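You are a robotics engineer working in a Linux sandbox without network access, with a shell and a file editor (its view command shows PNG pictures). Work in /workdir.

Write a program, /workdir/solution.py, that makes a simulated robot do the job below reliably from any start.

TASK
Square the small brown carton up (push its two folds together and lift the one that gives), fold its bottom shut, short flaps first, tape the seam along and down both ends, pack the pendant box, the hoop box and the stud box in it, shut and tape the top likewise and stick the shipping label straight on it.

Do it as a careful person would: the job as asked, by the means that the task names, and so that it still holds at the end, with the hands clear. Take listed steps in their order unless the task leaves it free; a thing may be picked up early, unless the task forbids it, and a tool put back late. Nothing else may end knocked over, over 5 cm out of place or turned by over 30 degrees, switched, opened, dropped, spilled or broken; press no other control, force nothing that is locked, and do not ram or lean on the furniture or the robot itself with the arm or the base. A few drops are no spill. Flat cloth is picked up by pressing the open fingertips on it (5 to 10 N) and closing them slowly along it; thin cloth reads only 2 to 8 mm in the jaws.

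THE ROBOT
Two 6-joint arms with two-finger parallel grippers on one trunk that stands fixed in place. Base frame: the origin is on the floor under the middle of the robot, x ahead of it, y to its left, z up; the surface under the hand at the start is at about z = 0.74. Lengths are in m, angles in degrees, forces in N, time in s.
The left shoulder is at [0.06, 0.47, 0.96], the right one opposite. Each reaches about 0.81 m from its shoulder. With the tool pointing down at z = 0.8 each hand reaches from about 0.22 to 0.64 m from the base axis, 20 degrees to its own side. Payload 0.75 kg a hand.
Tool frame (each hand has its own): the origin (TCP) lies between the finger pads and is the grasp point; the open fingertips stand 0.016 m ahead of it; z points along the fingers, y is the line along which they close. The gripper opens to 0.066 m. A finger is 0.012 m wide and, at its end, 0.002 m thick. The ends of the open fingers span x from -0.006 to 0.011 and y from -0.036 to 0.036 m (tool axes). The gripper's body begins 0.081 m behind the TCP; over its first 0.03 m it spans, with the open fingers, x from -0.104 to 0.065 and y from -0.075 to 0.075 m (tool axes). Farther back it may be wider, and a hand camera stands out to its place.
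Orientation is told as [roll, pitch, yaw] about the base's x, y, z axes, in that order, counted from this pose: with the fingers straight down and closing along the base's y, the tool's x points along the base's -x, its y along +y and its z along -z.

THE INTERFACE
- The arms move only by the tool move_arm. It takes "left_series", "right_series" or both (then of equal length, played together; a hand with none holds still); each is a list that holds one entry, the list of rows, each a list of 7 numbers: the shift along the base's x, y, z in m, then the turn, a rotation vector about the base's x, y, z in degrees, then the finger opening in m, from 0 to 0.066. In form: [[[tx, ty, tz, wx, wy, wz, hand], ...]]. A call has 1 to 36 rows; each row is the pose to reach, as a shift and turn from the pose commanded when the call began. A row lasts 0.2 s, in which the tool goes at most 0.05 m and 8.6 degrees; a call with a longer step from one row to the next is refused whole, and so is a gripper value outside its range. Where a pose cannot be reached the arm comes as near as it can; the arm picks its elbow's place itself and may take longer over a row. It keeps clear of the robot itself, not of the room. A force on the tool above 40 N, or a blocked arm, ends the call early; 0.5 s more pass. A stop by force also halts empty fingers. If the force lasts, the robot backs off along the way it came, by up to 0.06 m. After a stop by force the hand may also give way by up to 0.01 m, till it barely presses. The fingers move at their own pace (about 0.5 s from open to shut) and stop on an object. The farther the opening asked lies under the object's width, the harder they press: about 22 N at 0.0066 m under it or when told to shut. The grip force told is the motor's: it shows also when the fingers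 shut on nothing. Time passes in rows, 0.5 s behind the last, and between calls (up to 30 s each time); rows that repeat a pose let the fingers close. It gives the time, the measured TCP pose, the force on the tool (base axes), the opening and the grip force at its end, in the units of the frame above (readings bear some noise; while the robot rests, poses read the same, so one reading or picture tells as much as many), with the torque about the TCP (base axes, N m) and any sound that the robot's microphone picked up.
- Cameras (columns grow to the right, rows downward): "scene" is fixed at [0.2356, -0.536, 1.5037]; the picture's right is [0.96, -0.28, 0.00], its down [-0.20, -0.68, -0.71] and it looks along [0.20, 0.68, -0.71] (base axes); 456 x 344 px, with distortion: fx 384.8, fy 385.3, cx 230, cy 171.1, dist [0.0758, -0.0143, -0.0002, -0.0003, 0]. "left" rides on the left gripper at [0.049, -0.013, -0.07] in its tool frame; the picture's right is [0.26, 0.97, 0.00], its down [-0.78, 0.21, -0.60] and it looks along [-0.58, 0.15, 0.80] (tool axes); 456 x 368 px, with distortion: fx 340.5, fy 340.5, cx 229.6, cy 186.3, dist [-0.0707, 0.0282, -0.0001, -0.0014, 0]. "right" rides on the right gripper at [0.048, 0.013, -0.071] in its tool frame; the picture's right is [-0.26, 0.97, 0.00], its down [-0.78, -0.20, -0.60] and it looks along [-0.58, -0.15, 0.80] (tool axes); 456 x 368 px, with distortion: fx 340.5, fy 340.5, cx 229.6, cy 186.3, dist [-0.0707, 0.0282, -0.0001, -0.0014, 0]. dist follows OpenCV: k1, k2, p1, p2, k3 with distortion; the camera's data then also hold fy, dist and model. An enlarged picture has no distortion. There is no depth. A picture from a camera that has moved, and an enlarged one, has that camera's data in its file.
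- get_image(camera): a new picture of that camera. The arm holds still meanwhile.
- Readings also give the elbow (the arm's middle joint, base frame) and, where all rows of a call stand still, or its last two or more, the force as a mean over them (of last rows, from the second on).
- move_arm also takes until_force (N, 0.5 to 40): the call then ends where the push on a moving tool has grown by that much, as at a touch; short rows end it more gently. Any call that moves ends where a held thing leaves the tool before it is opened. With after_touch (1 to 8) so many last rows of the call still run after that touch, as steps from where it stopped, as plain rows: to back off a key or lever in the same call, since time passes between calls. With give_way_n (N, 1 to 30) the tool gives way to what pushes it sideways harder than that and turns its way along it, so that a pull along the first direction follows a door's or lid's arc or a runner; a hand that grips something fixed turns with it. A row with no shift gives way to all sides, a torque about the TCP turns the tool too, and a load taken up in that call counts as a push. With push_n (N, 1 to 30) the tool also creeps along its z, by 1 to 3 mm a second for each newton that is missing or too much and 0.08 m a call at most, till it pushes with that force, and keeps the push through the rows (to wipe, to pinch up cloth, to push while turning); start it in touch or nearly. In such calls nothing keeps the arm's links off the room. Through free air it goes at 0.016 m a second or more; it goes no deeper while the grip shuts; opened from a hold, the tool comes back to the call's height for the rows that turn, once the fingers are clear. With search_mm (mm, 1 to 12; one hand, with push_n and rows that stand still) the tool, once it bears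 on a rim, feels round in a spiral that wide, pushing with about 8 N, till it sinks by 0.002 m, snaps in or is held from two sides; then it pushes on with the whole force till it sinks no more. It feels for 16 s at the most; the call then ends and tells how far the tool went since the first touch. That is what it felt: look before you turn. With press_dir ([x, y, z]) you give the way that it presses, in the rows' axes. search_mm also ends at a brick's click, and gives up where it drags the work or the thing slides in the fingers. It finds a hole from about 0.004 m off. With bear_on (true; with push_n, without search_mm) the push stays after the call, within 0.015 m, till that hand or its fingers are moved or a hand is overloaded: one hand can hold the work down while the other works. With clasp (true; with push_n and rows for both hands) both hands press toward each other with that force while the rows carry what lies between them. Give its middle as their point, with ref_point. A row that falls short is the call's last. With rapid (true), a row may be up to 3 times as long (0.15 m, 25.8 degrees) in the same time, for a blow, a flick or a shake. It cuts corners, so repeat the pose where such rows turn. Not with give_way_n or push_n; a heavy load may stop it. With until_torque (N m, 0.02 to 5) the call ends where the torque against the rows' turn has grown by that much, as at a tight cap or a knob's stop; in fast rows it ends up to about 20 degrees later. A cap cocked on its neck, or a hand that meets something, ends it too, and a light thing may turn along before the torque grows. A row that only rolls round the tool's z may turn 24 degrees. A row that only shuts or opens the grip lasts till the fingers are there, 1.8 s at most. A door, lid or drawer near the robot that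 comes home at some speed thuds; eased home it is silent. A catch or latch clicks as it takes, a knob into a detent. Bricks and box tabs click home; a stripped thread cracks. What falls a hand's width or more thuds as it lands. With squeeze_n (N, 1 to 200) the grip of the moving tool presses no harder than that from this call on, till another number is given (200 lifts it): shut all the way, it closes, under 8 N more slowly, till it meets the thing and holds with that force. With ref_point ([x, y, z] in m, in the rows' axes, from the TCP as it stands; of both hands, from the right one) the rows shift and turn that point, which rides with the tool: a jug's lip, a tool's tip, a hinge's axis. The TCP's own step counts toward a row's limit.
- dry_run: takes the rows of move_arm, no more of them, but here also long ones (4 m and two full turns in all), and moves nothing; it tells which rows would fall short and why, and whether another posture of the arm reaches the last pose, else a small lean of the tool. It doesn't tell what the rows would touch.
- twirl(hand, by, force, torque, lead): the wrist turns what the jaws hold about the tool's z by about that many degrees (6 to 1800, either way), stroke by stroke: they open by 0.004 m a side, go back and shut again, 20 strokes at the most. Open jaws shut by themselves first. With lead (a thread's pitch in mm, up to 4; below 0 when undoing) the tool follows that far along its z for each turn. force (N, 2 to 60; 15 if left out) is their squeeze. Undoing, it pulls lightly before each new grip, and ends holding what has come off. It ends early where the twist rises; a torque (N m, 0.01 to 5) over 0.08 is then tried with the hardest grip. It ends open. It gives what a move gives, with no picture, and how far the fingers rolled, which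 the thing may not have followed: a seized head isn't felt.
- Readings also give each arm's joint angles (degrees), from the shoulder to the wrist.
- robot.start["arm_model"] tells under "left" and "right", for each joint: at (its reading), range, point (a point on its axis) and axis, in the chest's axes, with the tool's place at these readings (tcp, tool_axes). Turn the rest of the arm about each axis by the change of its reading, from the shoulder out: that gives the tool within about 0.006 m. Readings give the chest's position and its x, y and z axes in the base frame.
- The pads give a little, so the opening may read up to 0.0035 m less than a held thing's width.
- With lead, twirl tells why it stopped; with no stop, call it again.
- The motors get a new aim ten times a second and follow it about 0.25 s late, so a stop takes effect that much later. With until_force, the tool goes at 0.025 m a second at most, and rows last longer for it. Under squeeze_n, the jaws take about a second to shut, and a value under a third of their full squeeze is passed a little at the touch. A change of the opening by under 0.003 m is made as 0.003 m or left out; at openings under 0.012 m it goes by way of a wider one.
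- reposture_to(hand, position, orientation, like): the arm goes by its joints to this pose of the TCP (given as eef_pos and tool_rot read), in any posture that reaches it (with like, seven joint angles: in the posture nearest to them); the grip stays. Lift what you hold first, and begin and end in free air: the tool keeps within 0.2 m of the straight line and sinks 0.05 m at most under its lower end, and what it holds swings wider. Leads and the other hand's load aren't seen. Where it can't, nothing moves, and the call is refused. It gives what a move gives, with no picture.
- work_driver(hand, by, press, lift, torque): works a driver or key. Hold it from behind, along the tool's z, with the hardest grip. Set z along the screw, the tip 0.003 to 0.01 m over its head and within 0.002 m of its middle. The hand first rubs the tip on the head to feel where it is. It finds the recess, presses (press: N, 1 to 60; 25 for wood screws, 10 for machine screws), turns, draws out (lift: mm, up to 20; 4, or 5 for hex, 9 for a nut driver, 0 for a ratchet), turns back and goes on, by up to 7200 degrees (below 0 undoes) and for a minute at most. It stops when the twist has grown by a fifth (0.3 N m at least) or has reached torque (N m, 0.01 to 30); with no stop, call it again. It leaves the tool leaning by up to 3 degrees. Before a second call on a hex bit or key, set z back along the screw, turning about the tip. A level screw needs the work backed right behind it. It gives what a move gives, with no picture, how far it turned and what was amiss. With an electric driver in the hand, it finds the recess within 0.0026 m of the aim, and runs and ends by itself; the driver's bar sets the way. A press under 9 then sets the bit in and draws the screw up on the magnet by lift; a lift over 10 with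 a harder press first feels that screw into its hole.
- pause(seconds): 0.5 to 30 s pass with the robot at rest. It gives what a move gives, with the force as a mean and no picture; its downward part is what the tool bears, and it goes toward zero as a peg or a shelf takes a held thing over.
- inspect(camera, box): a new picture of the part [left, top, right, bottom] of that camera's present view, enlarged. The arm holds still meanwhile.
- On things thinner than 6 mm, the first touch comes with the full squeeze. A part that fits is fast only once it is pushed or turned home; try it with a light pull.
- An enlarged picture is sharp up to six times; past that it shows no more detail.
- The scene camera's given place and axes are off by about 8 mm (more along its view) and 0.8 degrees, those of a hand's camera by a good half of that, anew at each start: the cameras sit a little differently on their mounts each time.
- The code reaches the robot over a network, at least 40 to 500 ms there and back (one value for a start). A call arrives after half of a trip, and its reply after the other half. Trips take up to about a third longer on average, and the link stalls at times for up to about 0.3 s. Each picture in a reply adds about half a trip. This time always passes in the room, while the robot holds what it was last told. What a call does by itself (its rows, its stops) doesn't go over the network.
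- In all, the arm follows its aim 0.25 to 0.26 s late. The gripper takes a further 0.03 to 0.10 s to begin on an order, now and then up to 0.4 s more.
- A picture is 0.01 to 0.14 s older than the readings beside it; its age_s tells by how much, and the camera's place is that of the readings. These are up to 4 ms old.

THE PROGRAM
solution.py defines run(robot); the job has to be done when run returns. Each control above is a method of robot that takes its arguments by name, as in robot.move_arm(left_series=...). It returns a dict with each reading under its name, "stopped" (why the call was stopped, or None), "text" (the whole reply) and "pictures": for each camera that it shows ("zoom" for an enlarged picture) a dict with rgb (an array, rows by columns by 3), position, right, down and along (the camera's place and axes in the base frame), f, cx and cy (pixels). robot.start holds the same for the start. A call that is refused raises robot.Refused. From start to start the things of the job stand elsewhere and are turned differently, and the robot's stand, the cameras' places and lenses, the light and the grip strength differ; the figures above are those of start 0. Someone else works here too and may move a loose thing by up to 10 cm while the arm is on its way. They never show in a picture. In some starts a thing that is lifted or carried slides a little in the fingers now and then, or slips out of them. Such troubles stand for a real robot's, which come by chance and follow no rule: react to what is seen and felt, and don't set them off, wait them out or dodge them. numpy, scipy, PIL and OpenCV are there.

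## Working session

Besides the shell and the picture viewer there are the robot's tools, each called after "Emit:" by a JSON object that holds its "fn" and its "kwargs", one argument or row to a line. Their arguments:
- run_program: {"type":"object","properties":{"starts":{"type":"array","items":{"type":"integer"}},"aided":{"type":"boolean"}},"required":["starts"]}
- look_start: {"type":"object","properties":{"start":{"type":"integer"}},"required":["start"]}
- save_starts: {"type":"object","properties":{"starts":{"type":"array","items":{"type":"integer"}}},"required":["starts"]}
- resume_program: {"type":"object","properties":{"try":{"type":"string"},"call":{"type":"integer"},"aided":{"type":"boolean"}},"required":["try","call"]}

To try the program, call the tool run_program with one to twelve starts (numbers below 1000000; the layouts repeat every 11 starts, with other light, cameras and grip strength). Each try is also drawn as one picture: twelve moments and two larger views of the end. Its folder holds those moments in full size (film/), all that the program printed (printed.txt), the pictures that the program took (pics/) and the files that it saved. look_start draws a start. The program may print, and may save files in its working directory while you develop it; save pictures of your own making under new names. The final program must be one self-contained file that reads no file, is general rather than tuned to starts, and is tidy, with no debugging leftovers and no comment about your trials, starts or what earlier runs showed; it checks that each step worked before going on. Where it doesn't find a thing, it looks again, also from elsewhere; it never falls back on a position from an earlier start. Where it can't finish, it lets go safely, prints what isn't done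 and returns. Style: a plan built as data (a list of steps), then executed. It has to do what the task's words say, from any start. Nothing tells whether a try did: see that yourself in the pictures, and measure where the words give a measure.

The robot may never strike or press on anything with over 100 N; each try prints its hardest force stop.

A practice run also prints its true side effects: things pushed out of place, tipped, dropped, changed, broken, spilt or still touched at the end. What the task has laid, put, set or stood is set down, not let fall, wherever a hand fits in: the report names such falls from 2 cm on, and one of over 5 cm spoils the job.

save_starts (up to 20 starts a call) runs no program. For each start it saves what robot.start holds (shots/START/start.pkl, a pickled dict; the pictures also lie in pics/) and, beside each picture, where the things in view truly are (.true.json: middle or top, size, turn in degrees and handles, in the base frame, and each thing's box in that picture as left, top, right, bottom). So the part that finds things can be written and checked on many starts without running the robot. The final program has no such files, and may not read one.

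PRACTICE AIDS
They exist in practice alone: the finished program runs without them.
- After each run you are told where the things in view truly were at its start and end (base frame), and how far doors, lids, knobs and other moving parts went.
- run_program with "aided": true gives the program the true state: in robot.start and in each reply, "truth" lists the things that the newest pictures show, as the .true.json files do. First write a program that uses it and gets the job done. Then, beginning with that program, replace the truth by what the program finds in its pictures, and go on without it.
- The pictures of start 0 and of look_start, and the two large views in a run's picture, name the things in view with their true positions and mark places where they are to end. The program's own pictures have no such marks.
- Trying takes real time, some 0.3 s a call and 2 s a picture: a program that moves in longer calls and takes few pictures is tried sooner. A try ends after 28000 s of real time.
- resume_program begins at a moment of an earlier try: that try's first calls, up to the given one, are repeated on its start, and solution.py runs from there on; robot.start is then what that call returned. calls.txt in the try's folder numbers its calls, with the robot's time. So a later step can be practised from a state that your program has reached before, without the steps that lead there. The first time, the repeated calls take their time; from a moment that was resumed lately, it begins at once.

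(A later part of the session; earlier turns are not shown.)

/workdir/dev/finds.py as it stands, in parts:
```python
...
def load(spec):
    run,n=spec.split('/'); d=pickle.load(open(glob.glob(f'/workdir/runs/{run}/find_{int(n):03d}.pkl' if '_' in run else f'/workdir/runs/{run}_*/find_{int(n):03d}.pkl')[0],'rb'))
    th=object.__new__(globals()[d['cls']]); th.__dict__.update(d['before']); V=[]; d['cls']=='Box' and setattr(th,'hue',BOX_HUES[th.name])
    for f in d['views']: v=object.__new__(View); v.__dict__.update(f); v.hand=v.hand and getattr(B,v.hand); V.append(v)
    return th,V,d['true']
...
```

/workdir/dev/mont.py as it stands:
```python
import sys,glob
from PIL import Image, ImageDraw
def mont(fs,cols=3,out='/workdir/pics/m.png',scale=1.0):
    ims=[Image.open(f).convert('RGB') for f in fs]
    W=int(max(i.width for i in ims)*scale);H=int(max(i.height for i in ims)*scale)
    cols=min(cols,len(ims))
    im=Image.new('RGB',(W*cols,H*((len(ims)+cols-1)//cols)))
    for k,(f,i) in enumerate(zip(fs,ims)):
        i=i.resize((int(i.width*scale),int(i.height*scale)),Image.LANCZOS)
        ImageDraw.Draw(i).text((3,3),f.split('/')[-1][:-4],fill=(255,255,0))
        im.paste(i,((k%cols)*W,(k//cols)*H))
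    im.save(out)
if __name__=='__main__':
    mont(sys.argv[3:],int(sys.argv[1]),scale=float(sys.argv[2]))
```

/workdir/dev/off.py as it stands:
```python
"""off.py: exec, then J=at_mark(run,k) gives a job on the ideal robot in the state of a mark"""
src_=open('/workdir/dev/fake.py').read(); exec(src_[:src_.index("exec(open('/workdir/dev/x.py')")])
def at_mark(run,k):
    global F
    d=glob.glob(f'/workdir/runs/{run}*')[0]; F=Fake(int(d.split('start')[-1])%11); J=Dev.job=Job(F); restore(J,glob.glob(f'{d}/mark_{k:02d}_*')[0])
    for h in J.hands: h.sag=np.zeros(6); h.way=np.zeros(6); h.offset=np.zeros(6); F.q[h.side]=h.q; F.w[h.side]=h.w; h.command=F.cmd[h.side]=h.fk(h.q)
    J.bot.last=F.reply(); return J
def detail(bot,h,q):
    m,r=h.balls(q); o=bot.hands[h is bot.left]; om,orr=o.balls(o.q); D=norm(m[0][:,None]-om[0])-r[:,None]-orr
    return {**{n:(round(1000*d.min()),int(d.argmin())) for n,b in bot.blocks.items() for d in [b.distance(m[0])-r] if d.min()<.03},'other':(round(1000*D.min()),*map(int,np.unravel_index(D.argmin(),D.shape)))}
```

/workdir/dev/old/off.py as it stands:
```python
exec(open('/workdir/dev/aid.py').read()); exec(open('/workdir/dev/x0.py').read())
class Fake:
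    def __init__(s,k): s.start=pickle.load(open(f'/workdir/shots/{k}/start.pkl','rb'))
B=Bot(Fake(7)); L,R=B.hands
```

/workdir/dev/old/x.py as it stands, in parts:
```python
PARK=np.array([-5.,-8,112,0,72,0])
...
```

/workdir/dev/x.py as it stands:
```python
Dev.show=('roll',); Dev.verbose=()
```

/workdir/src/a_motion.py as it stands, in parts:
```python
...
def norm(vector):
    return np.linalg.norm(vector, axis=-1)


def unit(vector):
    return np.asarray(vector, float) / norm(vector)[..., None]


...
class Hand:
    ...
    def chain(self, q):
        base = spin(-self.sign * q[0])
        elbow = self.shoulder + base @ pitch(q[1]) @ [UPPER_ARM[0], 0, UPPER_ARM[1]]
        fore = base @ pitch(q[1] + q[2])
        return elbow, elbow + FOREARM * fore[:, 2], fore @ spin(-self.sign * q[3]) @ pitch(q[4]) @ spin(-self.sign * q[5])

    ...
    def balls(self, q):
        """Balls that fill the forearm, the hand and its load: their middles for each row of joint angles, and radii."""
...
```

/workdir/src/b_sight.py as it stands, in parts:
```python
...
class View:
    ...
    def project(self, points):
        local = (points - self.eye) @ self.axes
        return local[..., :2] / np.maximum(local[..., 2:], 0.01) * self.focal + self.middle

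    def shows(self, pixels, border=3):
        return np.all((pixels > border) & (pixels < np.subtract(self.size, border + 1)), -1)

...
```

View /workdir/pics/m.png

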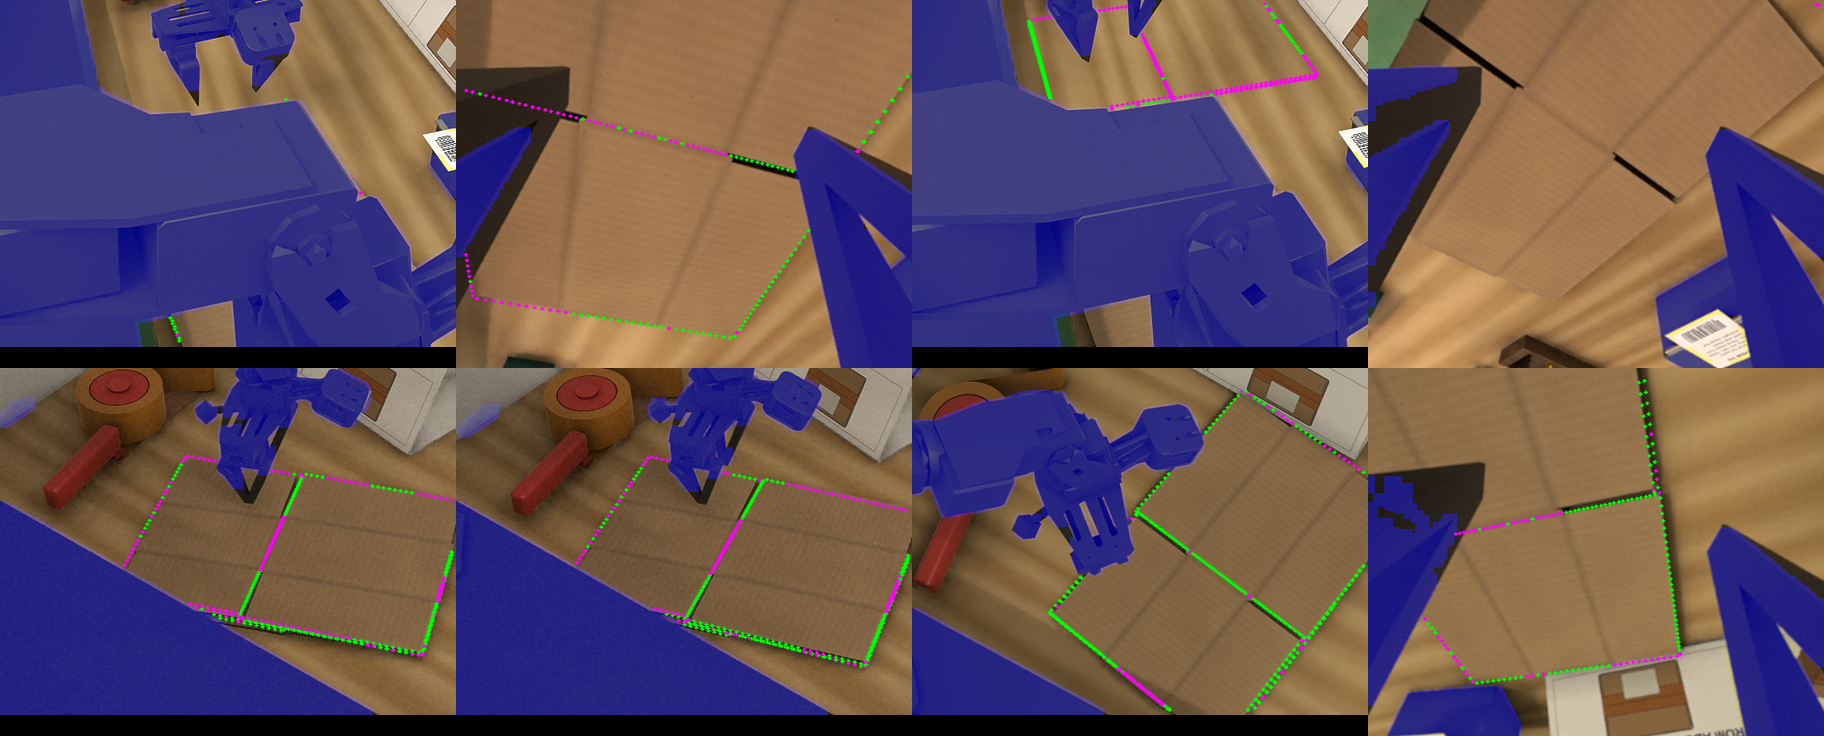

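```bash
cd /workdir; cat > /tmp/t.py <<'E'
exec(open('/workdir/dev/off.py').read())
P=np.array([(x,y,z) for x in np.linspace(.27,.5,5) for y in np.linspace(-.1,.3,7) for z in (.76,.9)])
def hid(h,q,eye):
    m,r=h.balls(q); el=h.chain(q)[0]; m=np.vstack([m[0],np.linspace(h.shoulder,el,7),np.linspace(h.shoulder,h.shoulder-[0,0,.13],3)]); r=np.r_[r,[.04]*10]
    d=unit(P-eye); v=m-eye; t=d@v.T; dist=np.sqrt(np.maximum((v**2).sum(1)-t**2,0)); return ((dist<r)&(t<norm(P-eye)[:,None])).any(1).mean()
for k in range(11):
    F=Fake(k); J=Job(F); e=J.eyes.whole.eye
    print(k,e,'f %.0f'%J.eyes.whole.focal[0],'seen %.2f'%J.eyes.whole.shows(J.eyes.whole.project(P)).mean(),['%.2f'%hid(J.right,np.array(q,float),e) for q in (PARK,[-25,-40,135,0,75,0],[-45,-40,135,0,75,0],[0,-70,150,0,75,0],[-30,0,110,0,70,0],[-30,20,110,0,50,0],[-60,20,110,0,50,0])],'left %.2f'%hid(J.left,PARK,e))
for q in (PARK,[-25,-40,135,0,75,0],[-45,-40,135,0,75,0],[0,-70,150,0,75,0],[-30,0,110,0,70,0],[-30,20,110,0,50,0],[-60,20,110,0,50,0]): print(q,J.right.fk(np.array(q,float))[0])
E
python3 /tmp/t.py; for k in 22 28; do echo "--$k"; sed -n '/== 2 /,$p' runs/099_start$k/log.txt | cut -c1-150; done;  echo 26;  sed -n '/== 22 /,$p' runs/099_start26/log.txt | cut -c1-150 | head -50
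```

```text
0 [ 0.236 -0.536  1.504] f 385 seen 1.00 ['0.00', '0.00', '0.00', '0.00', '0.00', '0.00', '0.00'] left 0.00
1 [-0.04  -0.303  1.646] f 353 seen 1.00 ['0.00', '0.00', '0.00', '0.00', '0.00', '0.00', '0.00'] left 0.00
2 [-0.028 -0.365  1.497] f 443 seen 1.00 ['0.00', '0.00', '0.00', '0.00', '0.00', '0.00', '0.00'] left 0.00
3 [ 0.458 -0.603  1.388] f 365 seen 1.00 ['0.00', '0.00', '0.00', '0.00', '0.00', '0.00', '0.00'] left 0.00
4 [-0.024  0.442  2.08 ] f 454 seen 1.00 ['0.00', '0.00', '0.00', '0.00', '0.00', '0.00', '0.00'] left 0.00
5 [-0.07  -0.221  1.612] f 376 seen 1.00 ['0.00', '0.00', '0.00', '0.00', '0.00', '0.00', '0.00'] left 0.00
6 [0.228 0.043 1.804] f 361 seen 1.00 ['0.00', '0.00', '0.00', '0.00', '0.00', '0.00', '0.00'] left 0.00
7 [ 0.099 -0.356  1.653] f 426 seen 1.00 ['0.00', '0.00', '0.00', '0.00', '0.00', '0.00', '0.00'] left 0.00
8 [ 0.215 -0.094  1.744] f 352 seen 1.00 ['0.00', '0.00', '0.00', '0.00', '0.00', '0.00', '0.00'] left 0.00
9 [-0.124 -0.505  1.795] f 454 seen 1.00 ['0.00', '0.00', '0.00', '0.00', '0.00', '0.00', '0.00'] left 0.00
10 [-0.044 -0.347  1.537] f 392 seen 1.00 ['0.00', '0.00', '0.00', '0.00', '0.00', '0.00', '0.00'] left 0.00
[  0. -40. 135.   0.  75.   0.] [ 0.246 -0.47   1.005]
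[-25, -40, 135, 0, 75, 0] [ 0.229 -0.549  1.005]
[-45, -40, 135, 0, 75, 0] [ 0.192 -0.602  1.005]
[0, -70, 150, 0, 75, 0] [ 0.178 -0.47   0.99 ]
[-30, 0, 110, 0, 70, 0] [ 0.356 -0.641  0.958]
[-30, 20, 110, 0, 50, 0] [ 0.396 -0.664  0.829]
[-60, 20, 110, 0, 50, 0] [ 0.254 -0.806  0.829]
--22
== 2 ('slide_blank',) done: call 158 t 215
  f17 carton sr q0.70 [0.361 0.05 ] [-90, 26] err [-1, -2, 0, 1] 1s
== 3 ('lift_fold',) done: call 192 t 251
  f18 carton s q0.67 [0.362 0.067] [-90, 86] err [-1, -24, 0, 8] 0s
== 4 ('overbend',) done: call 213 t 286
  f19 carton s q0.68 [0.362 0.084] [-90, 81] err [-1, -7, 0, 3] 0s
  f20 carton s q0.68 [0.393 0.143] [-105, 89, -1, 0, 0, 0] err [0, 0, 0, 0, -1, 0, 0, 0] 0s
== 5 ('stand_up',) done: call 229 t 312
== 6 ('place_for_folding',) done: call 230 t 313
  f21 carton slr q0.52 [0.393 0.143] [-105, 89, 0, 0, 1, 0] err [0, 0, 0, 1, 0, 0, 1, 0] 1s
== 7 ('fold_short_flaps',) done: call 245 t 333
  f22 carton slr q0.55 [0.382 0.107] [-103, 89, 50, 88, 0, -2] err [-1, 0, 1, 1, -2, 2, 0, 0] 1s
  f23 carton sr q0.46 [0.374 0.09 ] [-102, 91, 93, 92, 0, -1] err [0, 0, 0, 1, -2, 42, 1, 0] 1s
== 8 ('hold_short_flaps',) done: call 261 t 354
  f24 carton sr q0.40 [0.393 0.089] [-98, 89, 96, 92, 28, -2] err [-2, -2, 0, 2, -1, 41, 21, -1] 1s
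  fold 2: 8 true 7
STOP ('fold_long_flaps',) Failed('the near long flap is stuck') h_close.py:90
  c [0.395 0.091 0.861] yaw -99 phi 87 bt:10 fB:7 ft:-9 lB:97 rB:50
--28
== 2 ('slide_blank',) done: call 179 t 290
  f22 carton sr q0.57 [0.36 0.05] [-89, 27] err [0, -2, 0, 1] 8s
== 3 ('lift_fold',) done: call 212 t 340
  f23 carton s q0.56 [0.365 0.087] [-89, 78] err [4, 2, -3, -1] 4s
== 4 ('overbend',) done: call 233 t 383
  f24 carton s q0.63 [0.36  0.084] [-87, 80] err [-1, -1, 0, 0] 0s
  f25 carton s q0.27 NOT FOUND [0.4   0.145] [-104, 90, 0, 0, 0, 0] err [-19, 43, 0, -7, -1, 1, 0, 0] 1s
  f26 carton slr q0.23 NOT FOUND [0.4   0.145] [-104, 90, 0, 0, 0, 0] err [-18, 48, 0, -11, -1, 1, 0, -1] 4s
  f27 carton slr q0.18 NOT FOUND [0.4   0.145] [-104, 90, 0, 0, 0, 0] err [-18, 48, 0, -11, -1, 1, 0, -1] 4s
  f28 carton slr q0.17 NOT FOUND [0.4   0.145] [-104, 90, 0, 0, 0, 0] err [-18, 48, 0, -11, -1, 1, 0, 0] 4s
STOP ('stand_up',) Failed('the carton is not to be seen') g_move.py:71 e_job.py:111
  c [0.418 0.097 0.817] yaw -104 phi 79 
26
== 22 ('pack', 'stud box', 0) done: call 575 t 966
  c [ 0.366 -0.021  0.787] yaw -90 phi 90 fB:90 lB:90 rB:90
    | pend [71 22 24] y1 t0 a0 | hoop [-72  22  24] y-0 t0 a0 | stud [ 2 21 22] y-0 t4 a0
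  f46 carton slr q0.58 [ 0.367 -0.022] [-90, 90, 1, 1, 1, 0] err [1, -1, 0, 0, 1, 1, 0, 1] 1s
  f47 carton slr q0.60 [0.403 0.144] [-104, 90, 3, 1, 1, 0] err [-1, 1, 1, 0, 2, 1, 0, 1] 1s
== 23 ('place_for_folding',) done: call 597 t 1000
  f48 carton slr q0.59 [0.403 0.144] [-105, 90, 1, 0, 1, 0] err [-1, 1, 0, 0, 1, 0, 0, 1] 1s
== 24 ('fold_short_flaps',) done: call 618 t 1038
  f49 carton slr q0.58 [0.393 0.106] [-105, 91, 51, 88, -1, 0] err [-2, 0, 0, 1, -1, 2, 1, 1] 1s
  f50 carton sr q0.53 [0.392 0.098] [-104, 91, 93, 88, -2, 0] err [1, 0, 0, 0, -2, -1, -1, 1] 1s
== 25 ('hold_short_flaps',) done: call 634 t 1064
  f51 carton sr q0.54 [0.392 0.098] [-105, 91, 96, 92, 33, 0] err [0, 0, 0, 0, -1, 3, 15, 2] 1s
  fold 2: 15 true 17
   # 647 stopped in row 2 (right hand): the force on the tool passed its limit at 40 N (the readings are from after the stop); the commande
   # 648 stopped in row 14 (right hand): the force on the tool passed its limit at 40 N (the readings are from after the stop); the command
  f52 carton sr q0.51 [0.408 0.109] [-102, 90, 84, 85, 90, 0] err [0, 0, 0, 0, 3, 3, 72, 1] 1s
  f53 carton s q0.43 [0.389 0.113] [-92, 89, 87, 88, 49, 38] err [24, -1, 0, -1, 26, 26, 44, 32] 0s
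  fold 2: 40 true 5
  fold 3: 22 true 5
== 26 ('fold_long_flaps',) done: call 666 t 1120
  f54 carton slr q0.37 [0.389 0.113] [-92, 89, 87, 87, 42, 25] err [24, -1, 1, -1, 25, 26, 37, 20] 3s
  f55 carton slr q0.39 [0.394 0.103] [-101, 89, 85, 88, 42, 26] err [24, -4, 0, -1, 24, 27, 36, 21] 3s
== 27 ('place_for_taping',) done: call 688 t 1156
  f56 tape g s q0.68 [0.451 0.613] [5] err [-2, 1, 1] 0s
   taken, grip 22 roller [-488   88  -45] err [-2  4  5] [3 1 0] th -17 axis u,z [-11  43]
== 28 ('take_gun',) done: call 704 t 1181
   sight grip [-0.083 -0.026 -0.002] tau 50 roller [140   2  -7] err [-1 -9 -2] [-3  0  0] th 9 axis u,z [ 0 -2]
   sight grip [-0.083 -0.027  0.003] tau 50 roller [140   2  -7] err [-1 -5 -2] [-3  0  0] th 9 axis u,z [ 0 -2]
== 29 ('raise_gun',) done: call 710 t 1191
  f57 carton sr q0.43 [0.394 0.103] [-102, 89, 84, 89, 44, 25] err [23, -4, 0, -1, 0, 28, 38, 20] 2s
   # 724 stopped in row 17 (right hand): the force on the tool passed its limit at 45 N (the readings are from after the stop); the command
  f58 carton sr q0.49 [0.412 0.103] [-94, 89, 90, 90, 91, 91] err [25, -1, 1, -1, 29, 29, 85, 86] 0s
  fold 2: 42 true 5
  fold 3: 25 true 4
  f59 carton sr q0.47 [0.412 0.103] [-95, 90, 90, 90, 49, 35] err [25, -1, 0, 0, 33, 36, 44, 31] 1s
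   # 731 right hand out of reach, approached as far as the arm can: row 2 (row 2: the arm would meet the other arm; short by 0.011 m and 1.
   # 732 right hand out of reach, approached as far as the arm can: row 1 (row 1: the arm would meet the other arm; short by 0.013 m and 2.
  f60 carton sr q0.44 [0.401 0.105] [-89, 89, 90, 90, 90, 90] err [1, 1, 2, -1, 33, 36, 86, 86] 1s
  fold 2: 32 true 4
  fold 3: 25 true 4
   # 735 right hand out of reach, approached as far as the arm can: row 14 (row 14: the arm would meet the other arm; short by 0.008 m and 
  f61 carton s q0.55 [0.434 0.106] [-88, 88, 90, 90, 50, 37] err [26, 3, 0, -2, 33, 36, 45, 32] 0s
STOP ('hold_top',) Failed('the right arm cannot move on: it found no way there; nothing moved') i_tape.py:114 i_tape.py:103 <string>:200 a_motion.py:3
  c [0.407 0.103 0.787] yaw -89 phi 90 bt:4 fB:90 ft:4 lB:90 lt:57 rB:90 rt:54
```

```bash
cd /workdir; python3 - <<'E'
import json,glob,numpy as np
seen={}
for f in sorted(glob.glob('runs/*/pics/000_scene.json')+glob.glob('shots/*/pics/000_scene.json')):
    k=f.split('/')[1].split('start')[-1]
    if int(k)>10: d=json.load(open(f)); seen[int(k)]=(d['position'],round(d['f']))
for k in sorted(seen): print(k,seen[k])
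E
ls runs/099_start28/pics | grep png | tail -12 | tr '\n' ' '; python3 dev/finds.py 099_start26/50 099_start26/51 099_start22/22 099_start22/23 | cut -c1-200
```

```text
12 ([-0.4883, -0.5381, 1.6204], 454)
13 ([-0.0647, -0.5681, 1.7677], 454)
16 ([-0.6366, -1.2281, 2.2321], 454)
21 ([0.139, 0.3965, 1.7411], 347)
22 ([-0.1858, -1.0009, 1.9488], 454)
23 ([-0.4354, -0.456, 1.7471], 454)
24 ([0.0059, -0.8051, 1.6388], 366)
25 ([0.2196, -0.5379, 1.4564], 414)
26 ([0.0883, 0.1873, 1.7713], 452)
28 ([0.2706, -0.6671, 1.4149], 422)
29 ([0.1474, -0.6378, 1.3818], 454)
30 ([-0.0394, -0.4814, 1.867], 454)
31 ([-0.0633, -0.8255, 2.1111], 454)
32 ([0.1, 0.0131, 1.7549], 391)
277_zoom.png 286_zoom.png 291_zoom.png 293_left.png 297_right.png 299_zoom.png 301_left.png 305_right.png 308_zoom.png 311_left.png 315_right.png 318_scene.png 099_start26/50 carton True q0.53 [   0.392    0.098 -104.355   90.558   93.133   87.958   -2.186   -0.041] err [ 1. -0.  0.  0. -2. -1. -1.  1.] true scores [0.58, 0.56] 0.7s
099_start26/51 carton True q0.54 [   0.392    0.098 -104.538   90.594   95.738   91.901   32.673    0.134] err [ 0.  0. -0.  0. -1.  3. 15.  2.] true scores [0.6, 0.49] 0.6s
099_start22/22 carton True q0.55 [   0.382    0.107 -102.632   88.533   49.983   87.634   -0.095   -1.566] err [-1.  0.  1.  1. -2.  2.  0. -0.] true scores [0.66, 0.55, 0.56] 0.9s
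099_start22/23 carton True q0.46 [   0.374    0.09  -101.889   91.237   93.315   91.934   -0.161   -0.908] err [-0.  0. -0.  1. -2. 42.  1.  0.] true scores [0.68, 0.4] 0.6s
```

View /workdir/pics/m.png

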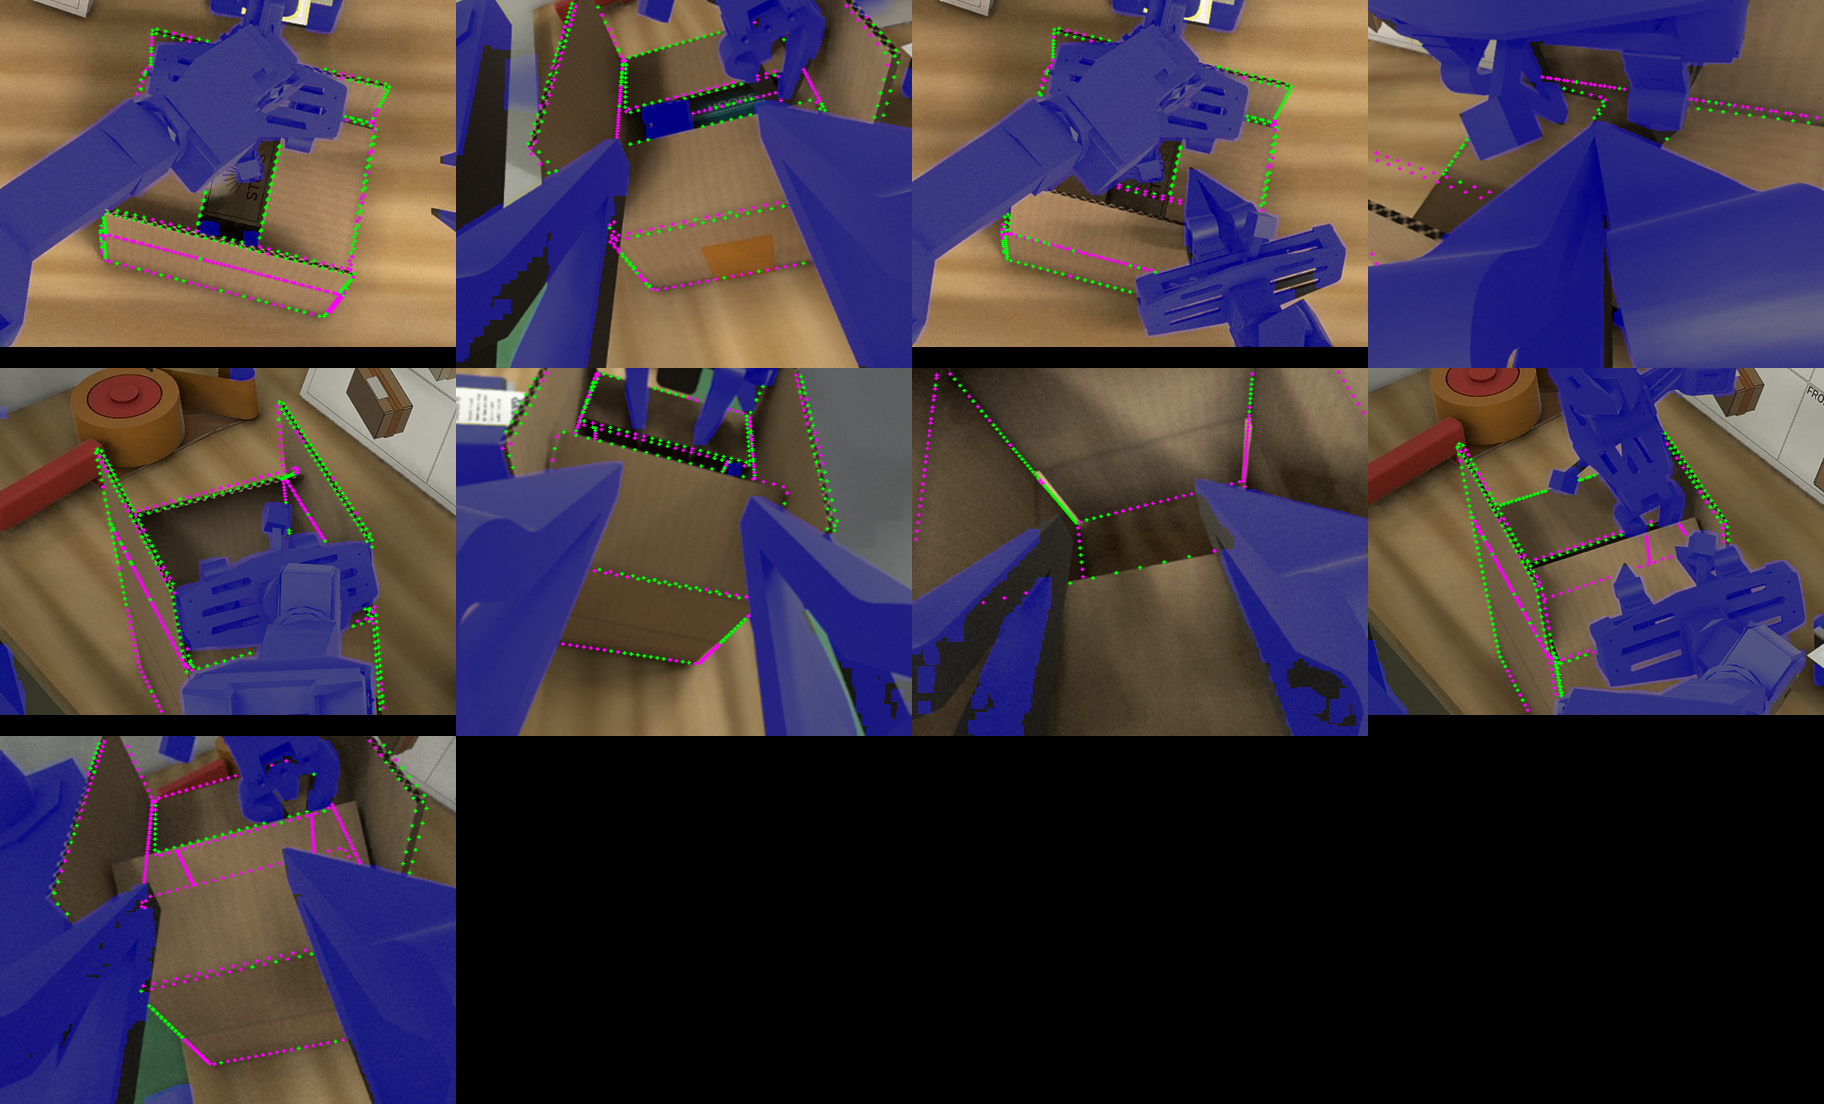

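```bash
cd /workdir; python3 dev/mont.py 6 0.55 $(ls runs/099_start30/pics/*_left.png | head -11) runs/099_start30/pics/000_scene.png $(ls runs/099_start28/pics/*.png | grep -E "/(27[0-9]|286|293)_") ; ls runs/099_start28/film | head -20 | tr '\n' ' '; grep -n "" runs/099_start28/calls.txt | sed -n 272,287p | tr '\n' ';'
```

```text
00_0s.png 01_18s.png 02_43s.png 03_61s.png 04_86s.png 05_111s.png 06_170s.png 07_213s.png 08_266s.png 09_316s.png 10_408s.png 11_472s.png 272:272 457.1 s get_image;273:273 459.6 s reposture_to;274:274 461.5 s reposture_to;275:275 463.5 s reposture_to;276:276 463.8 s get_image;277:277 465.9 s reposture_to;278:278 467.9 s reposture_to;279:279 472.1 s get_image;
```

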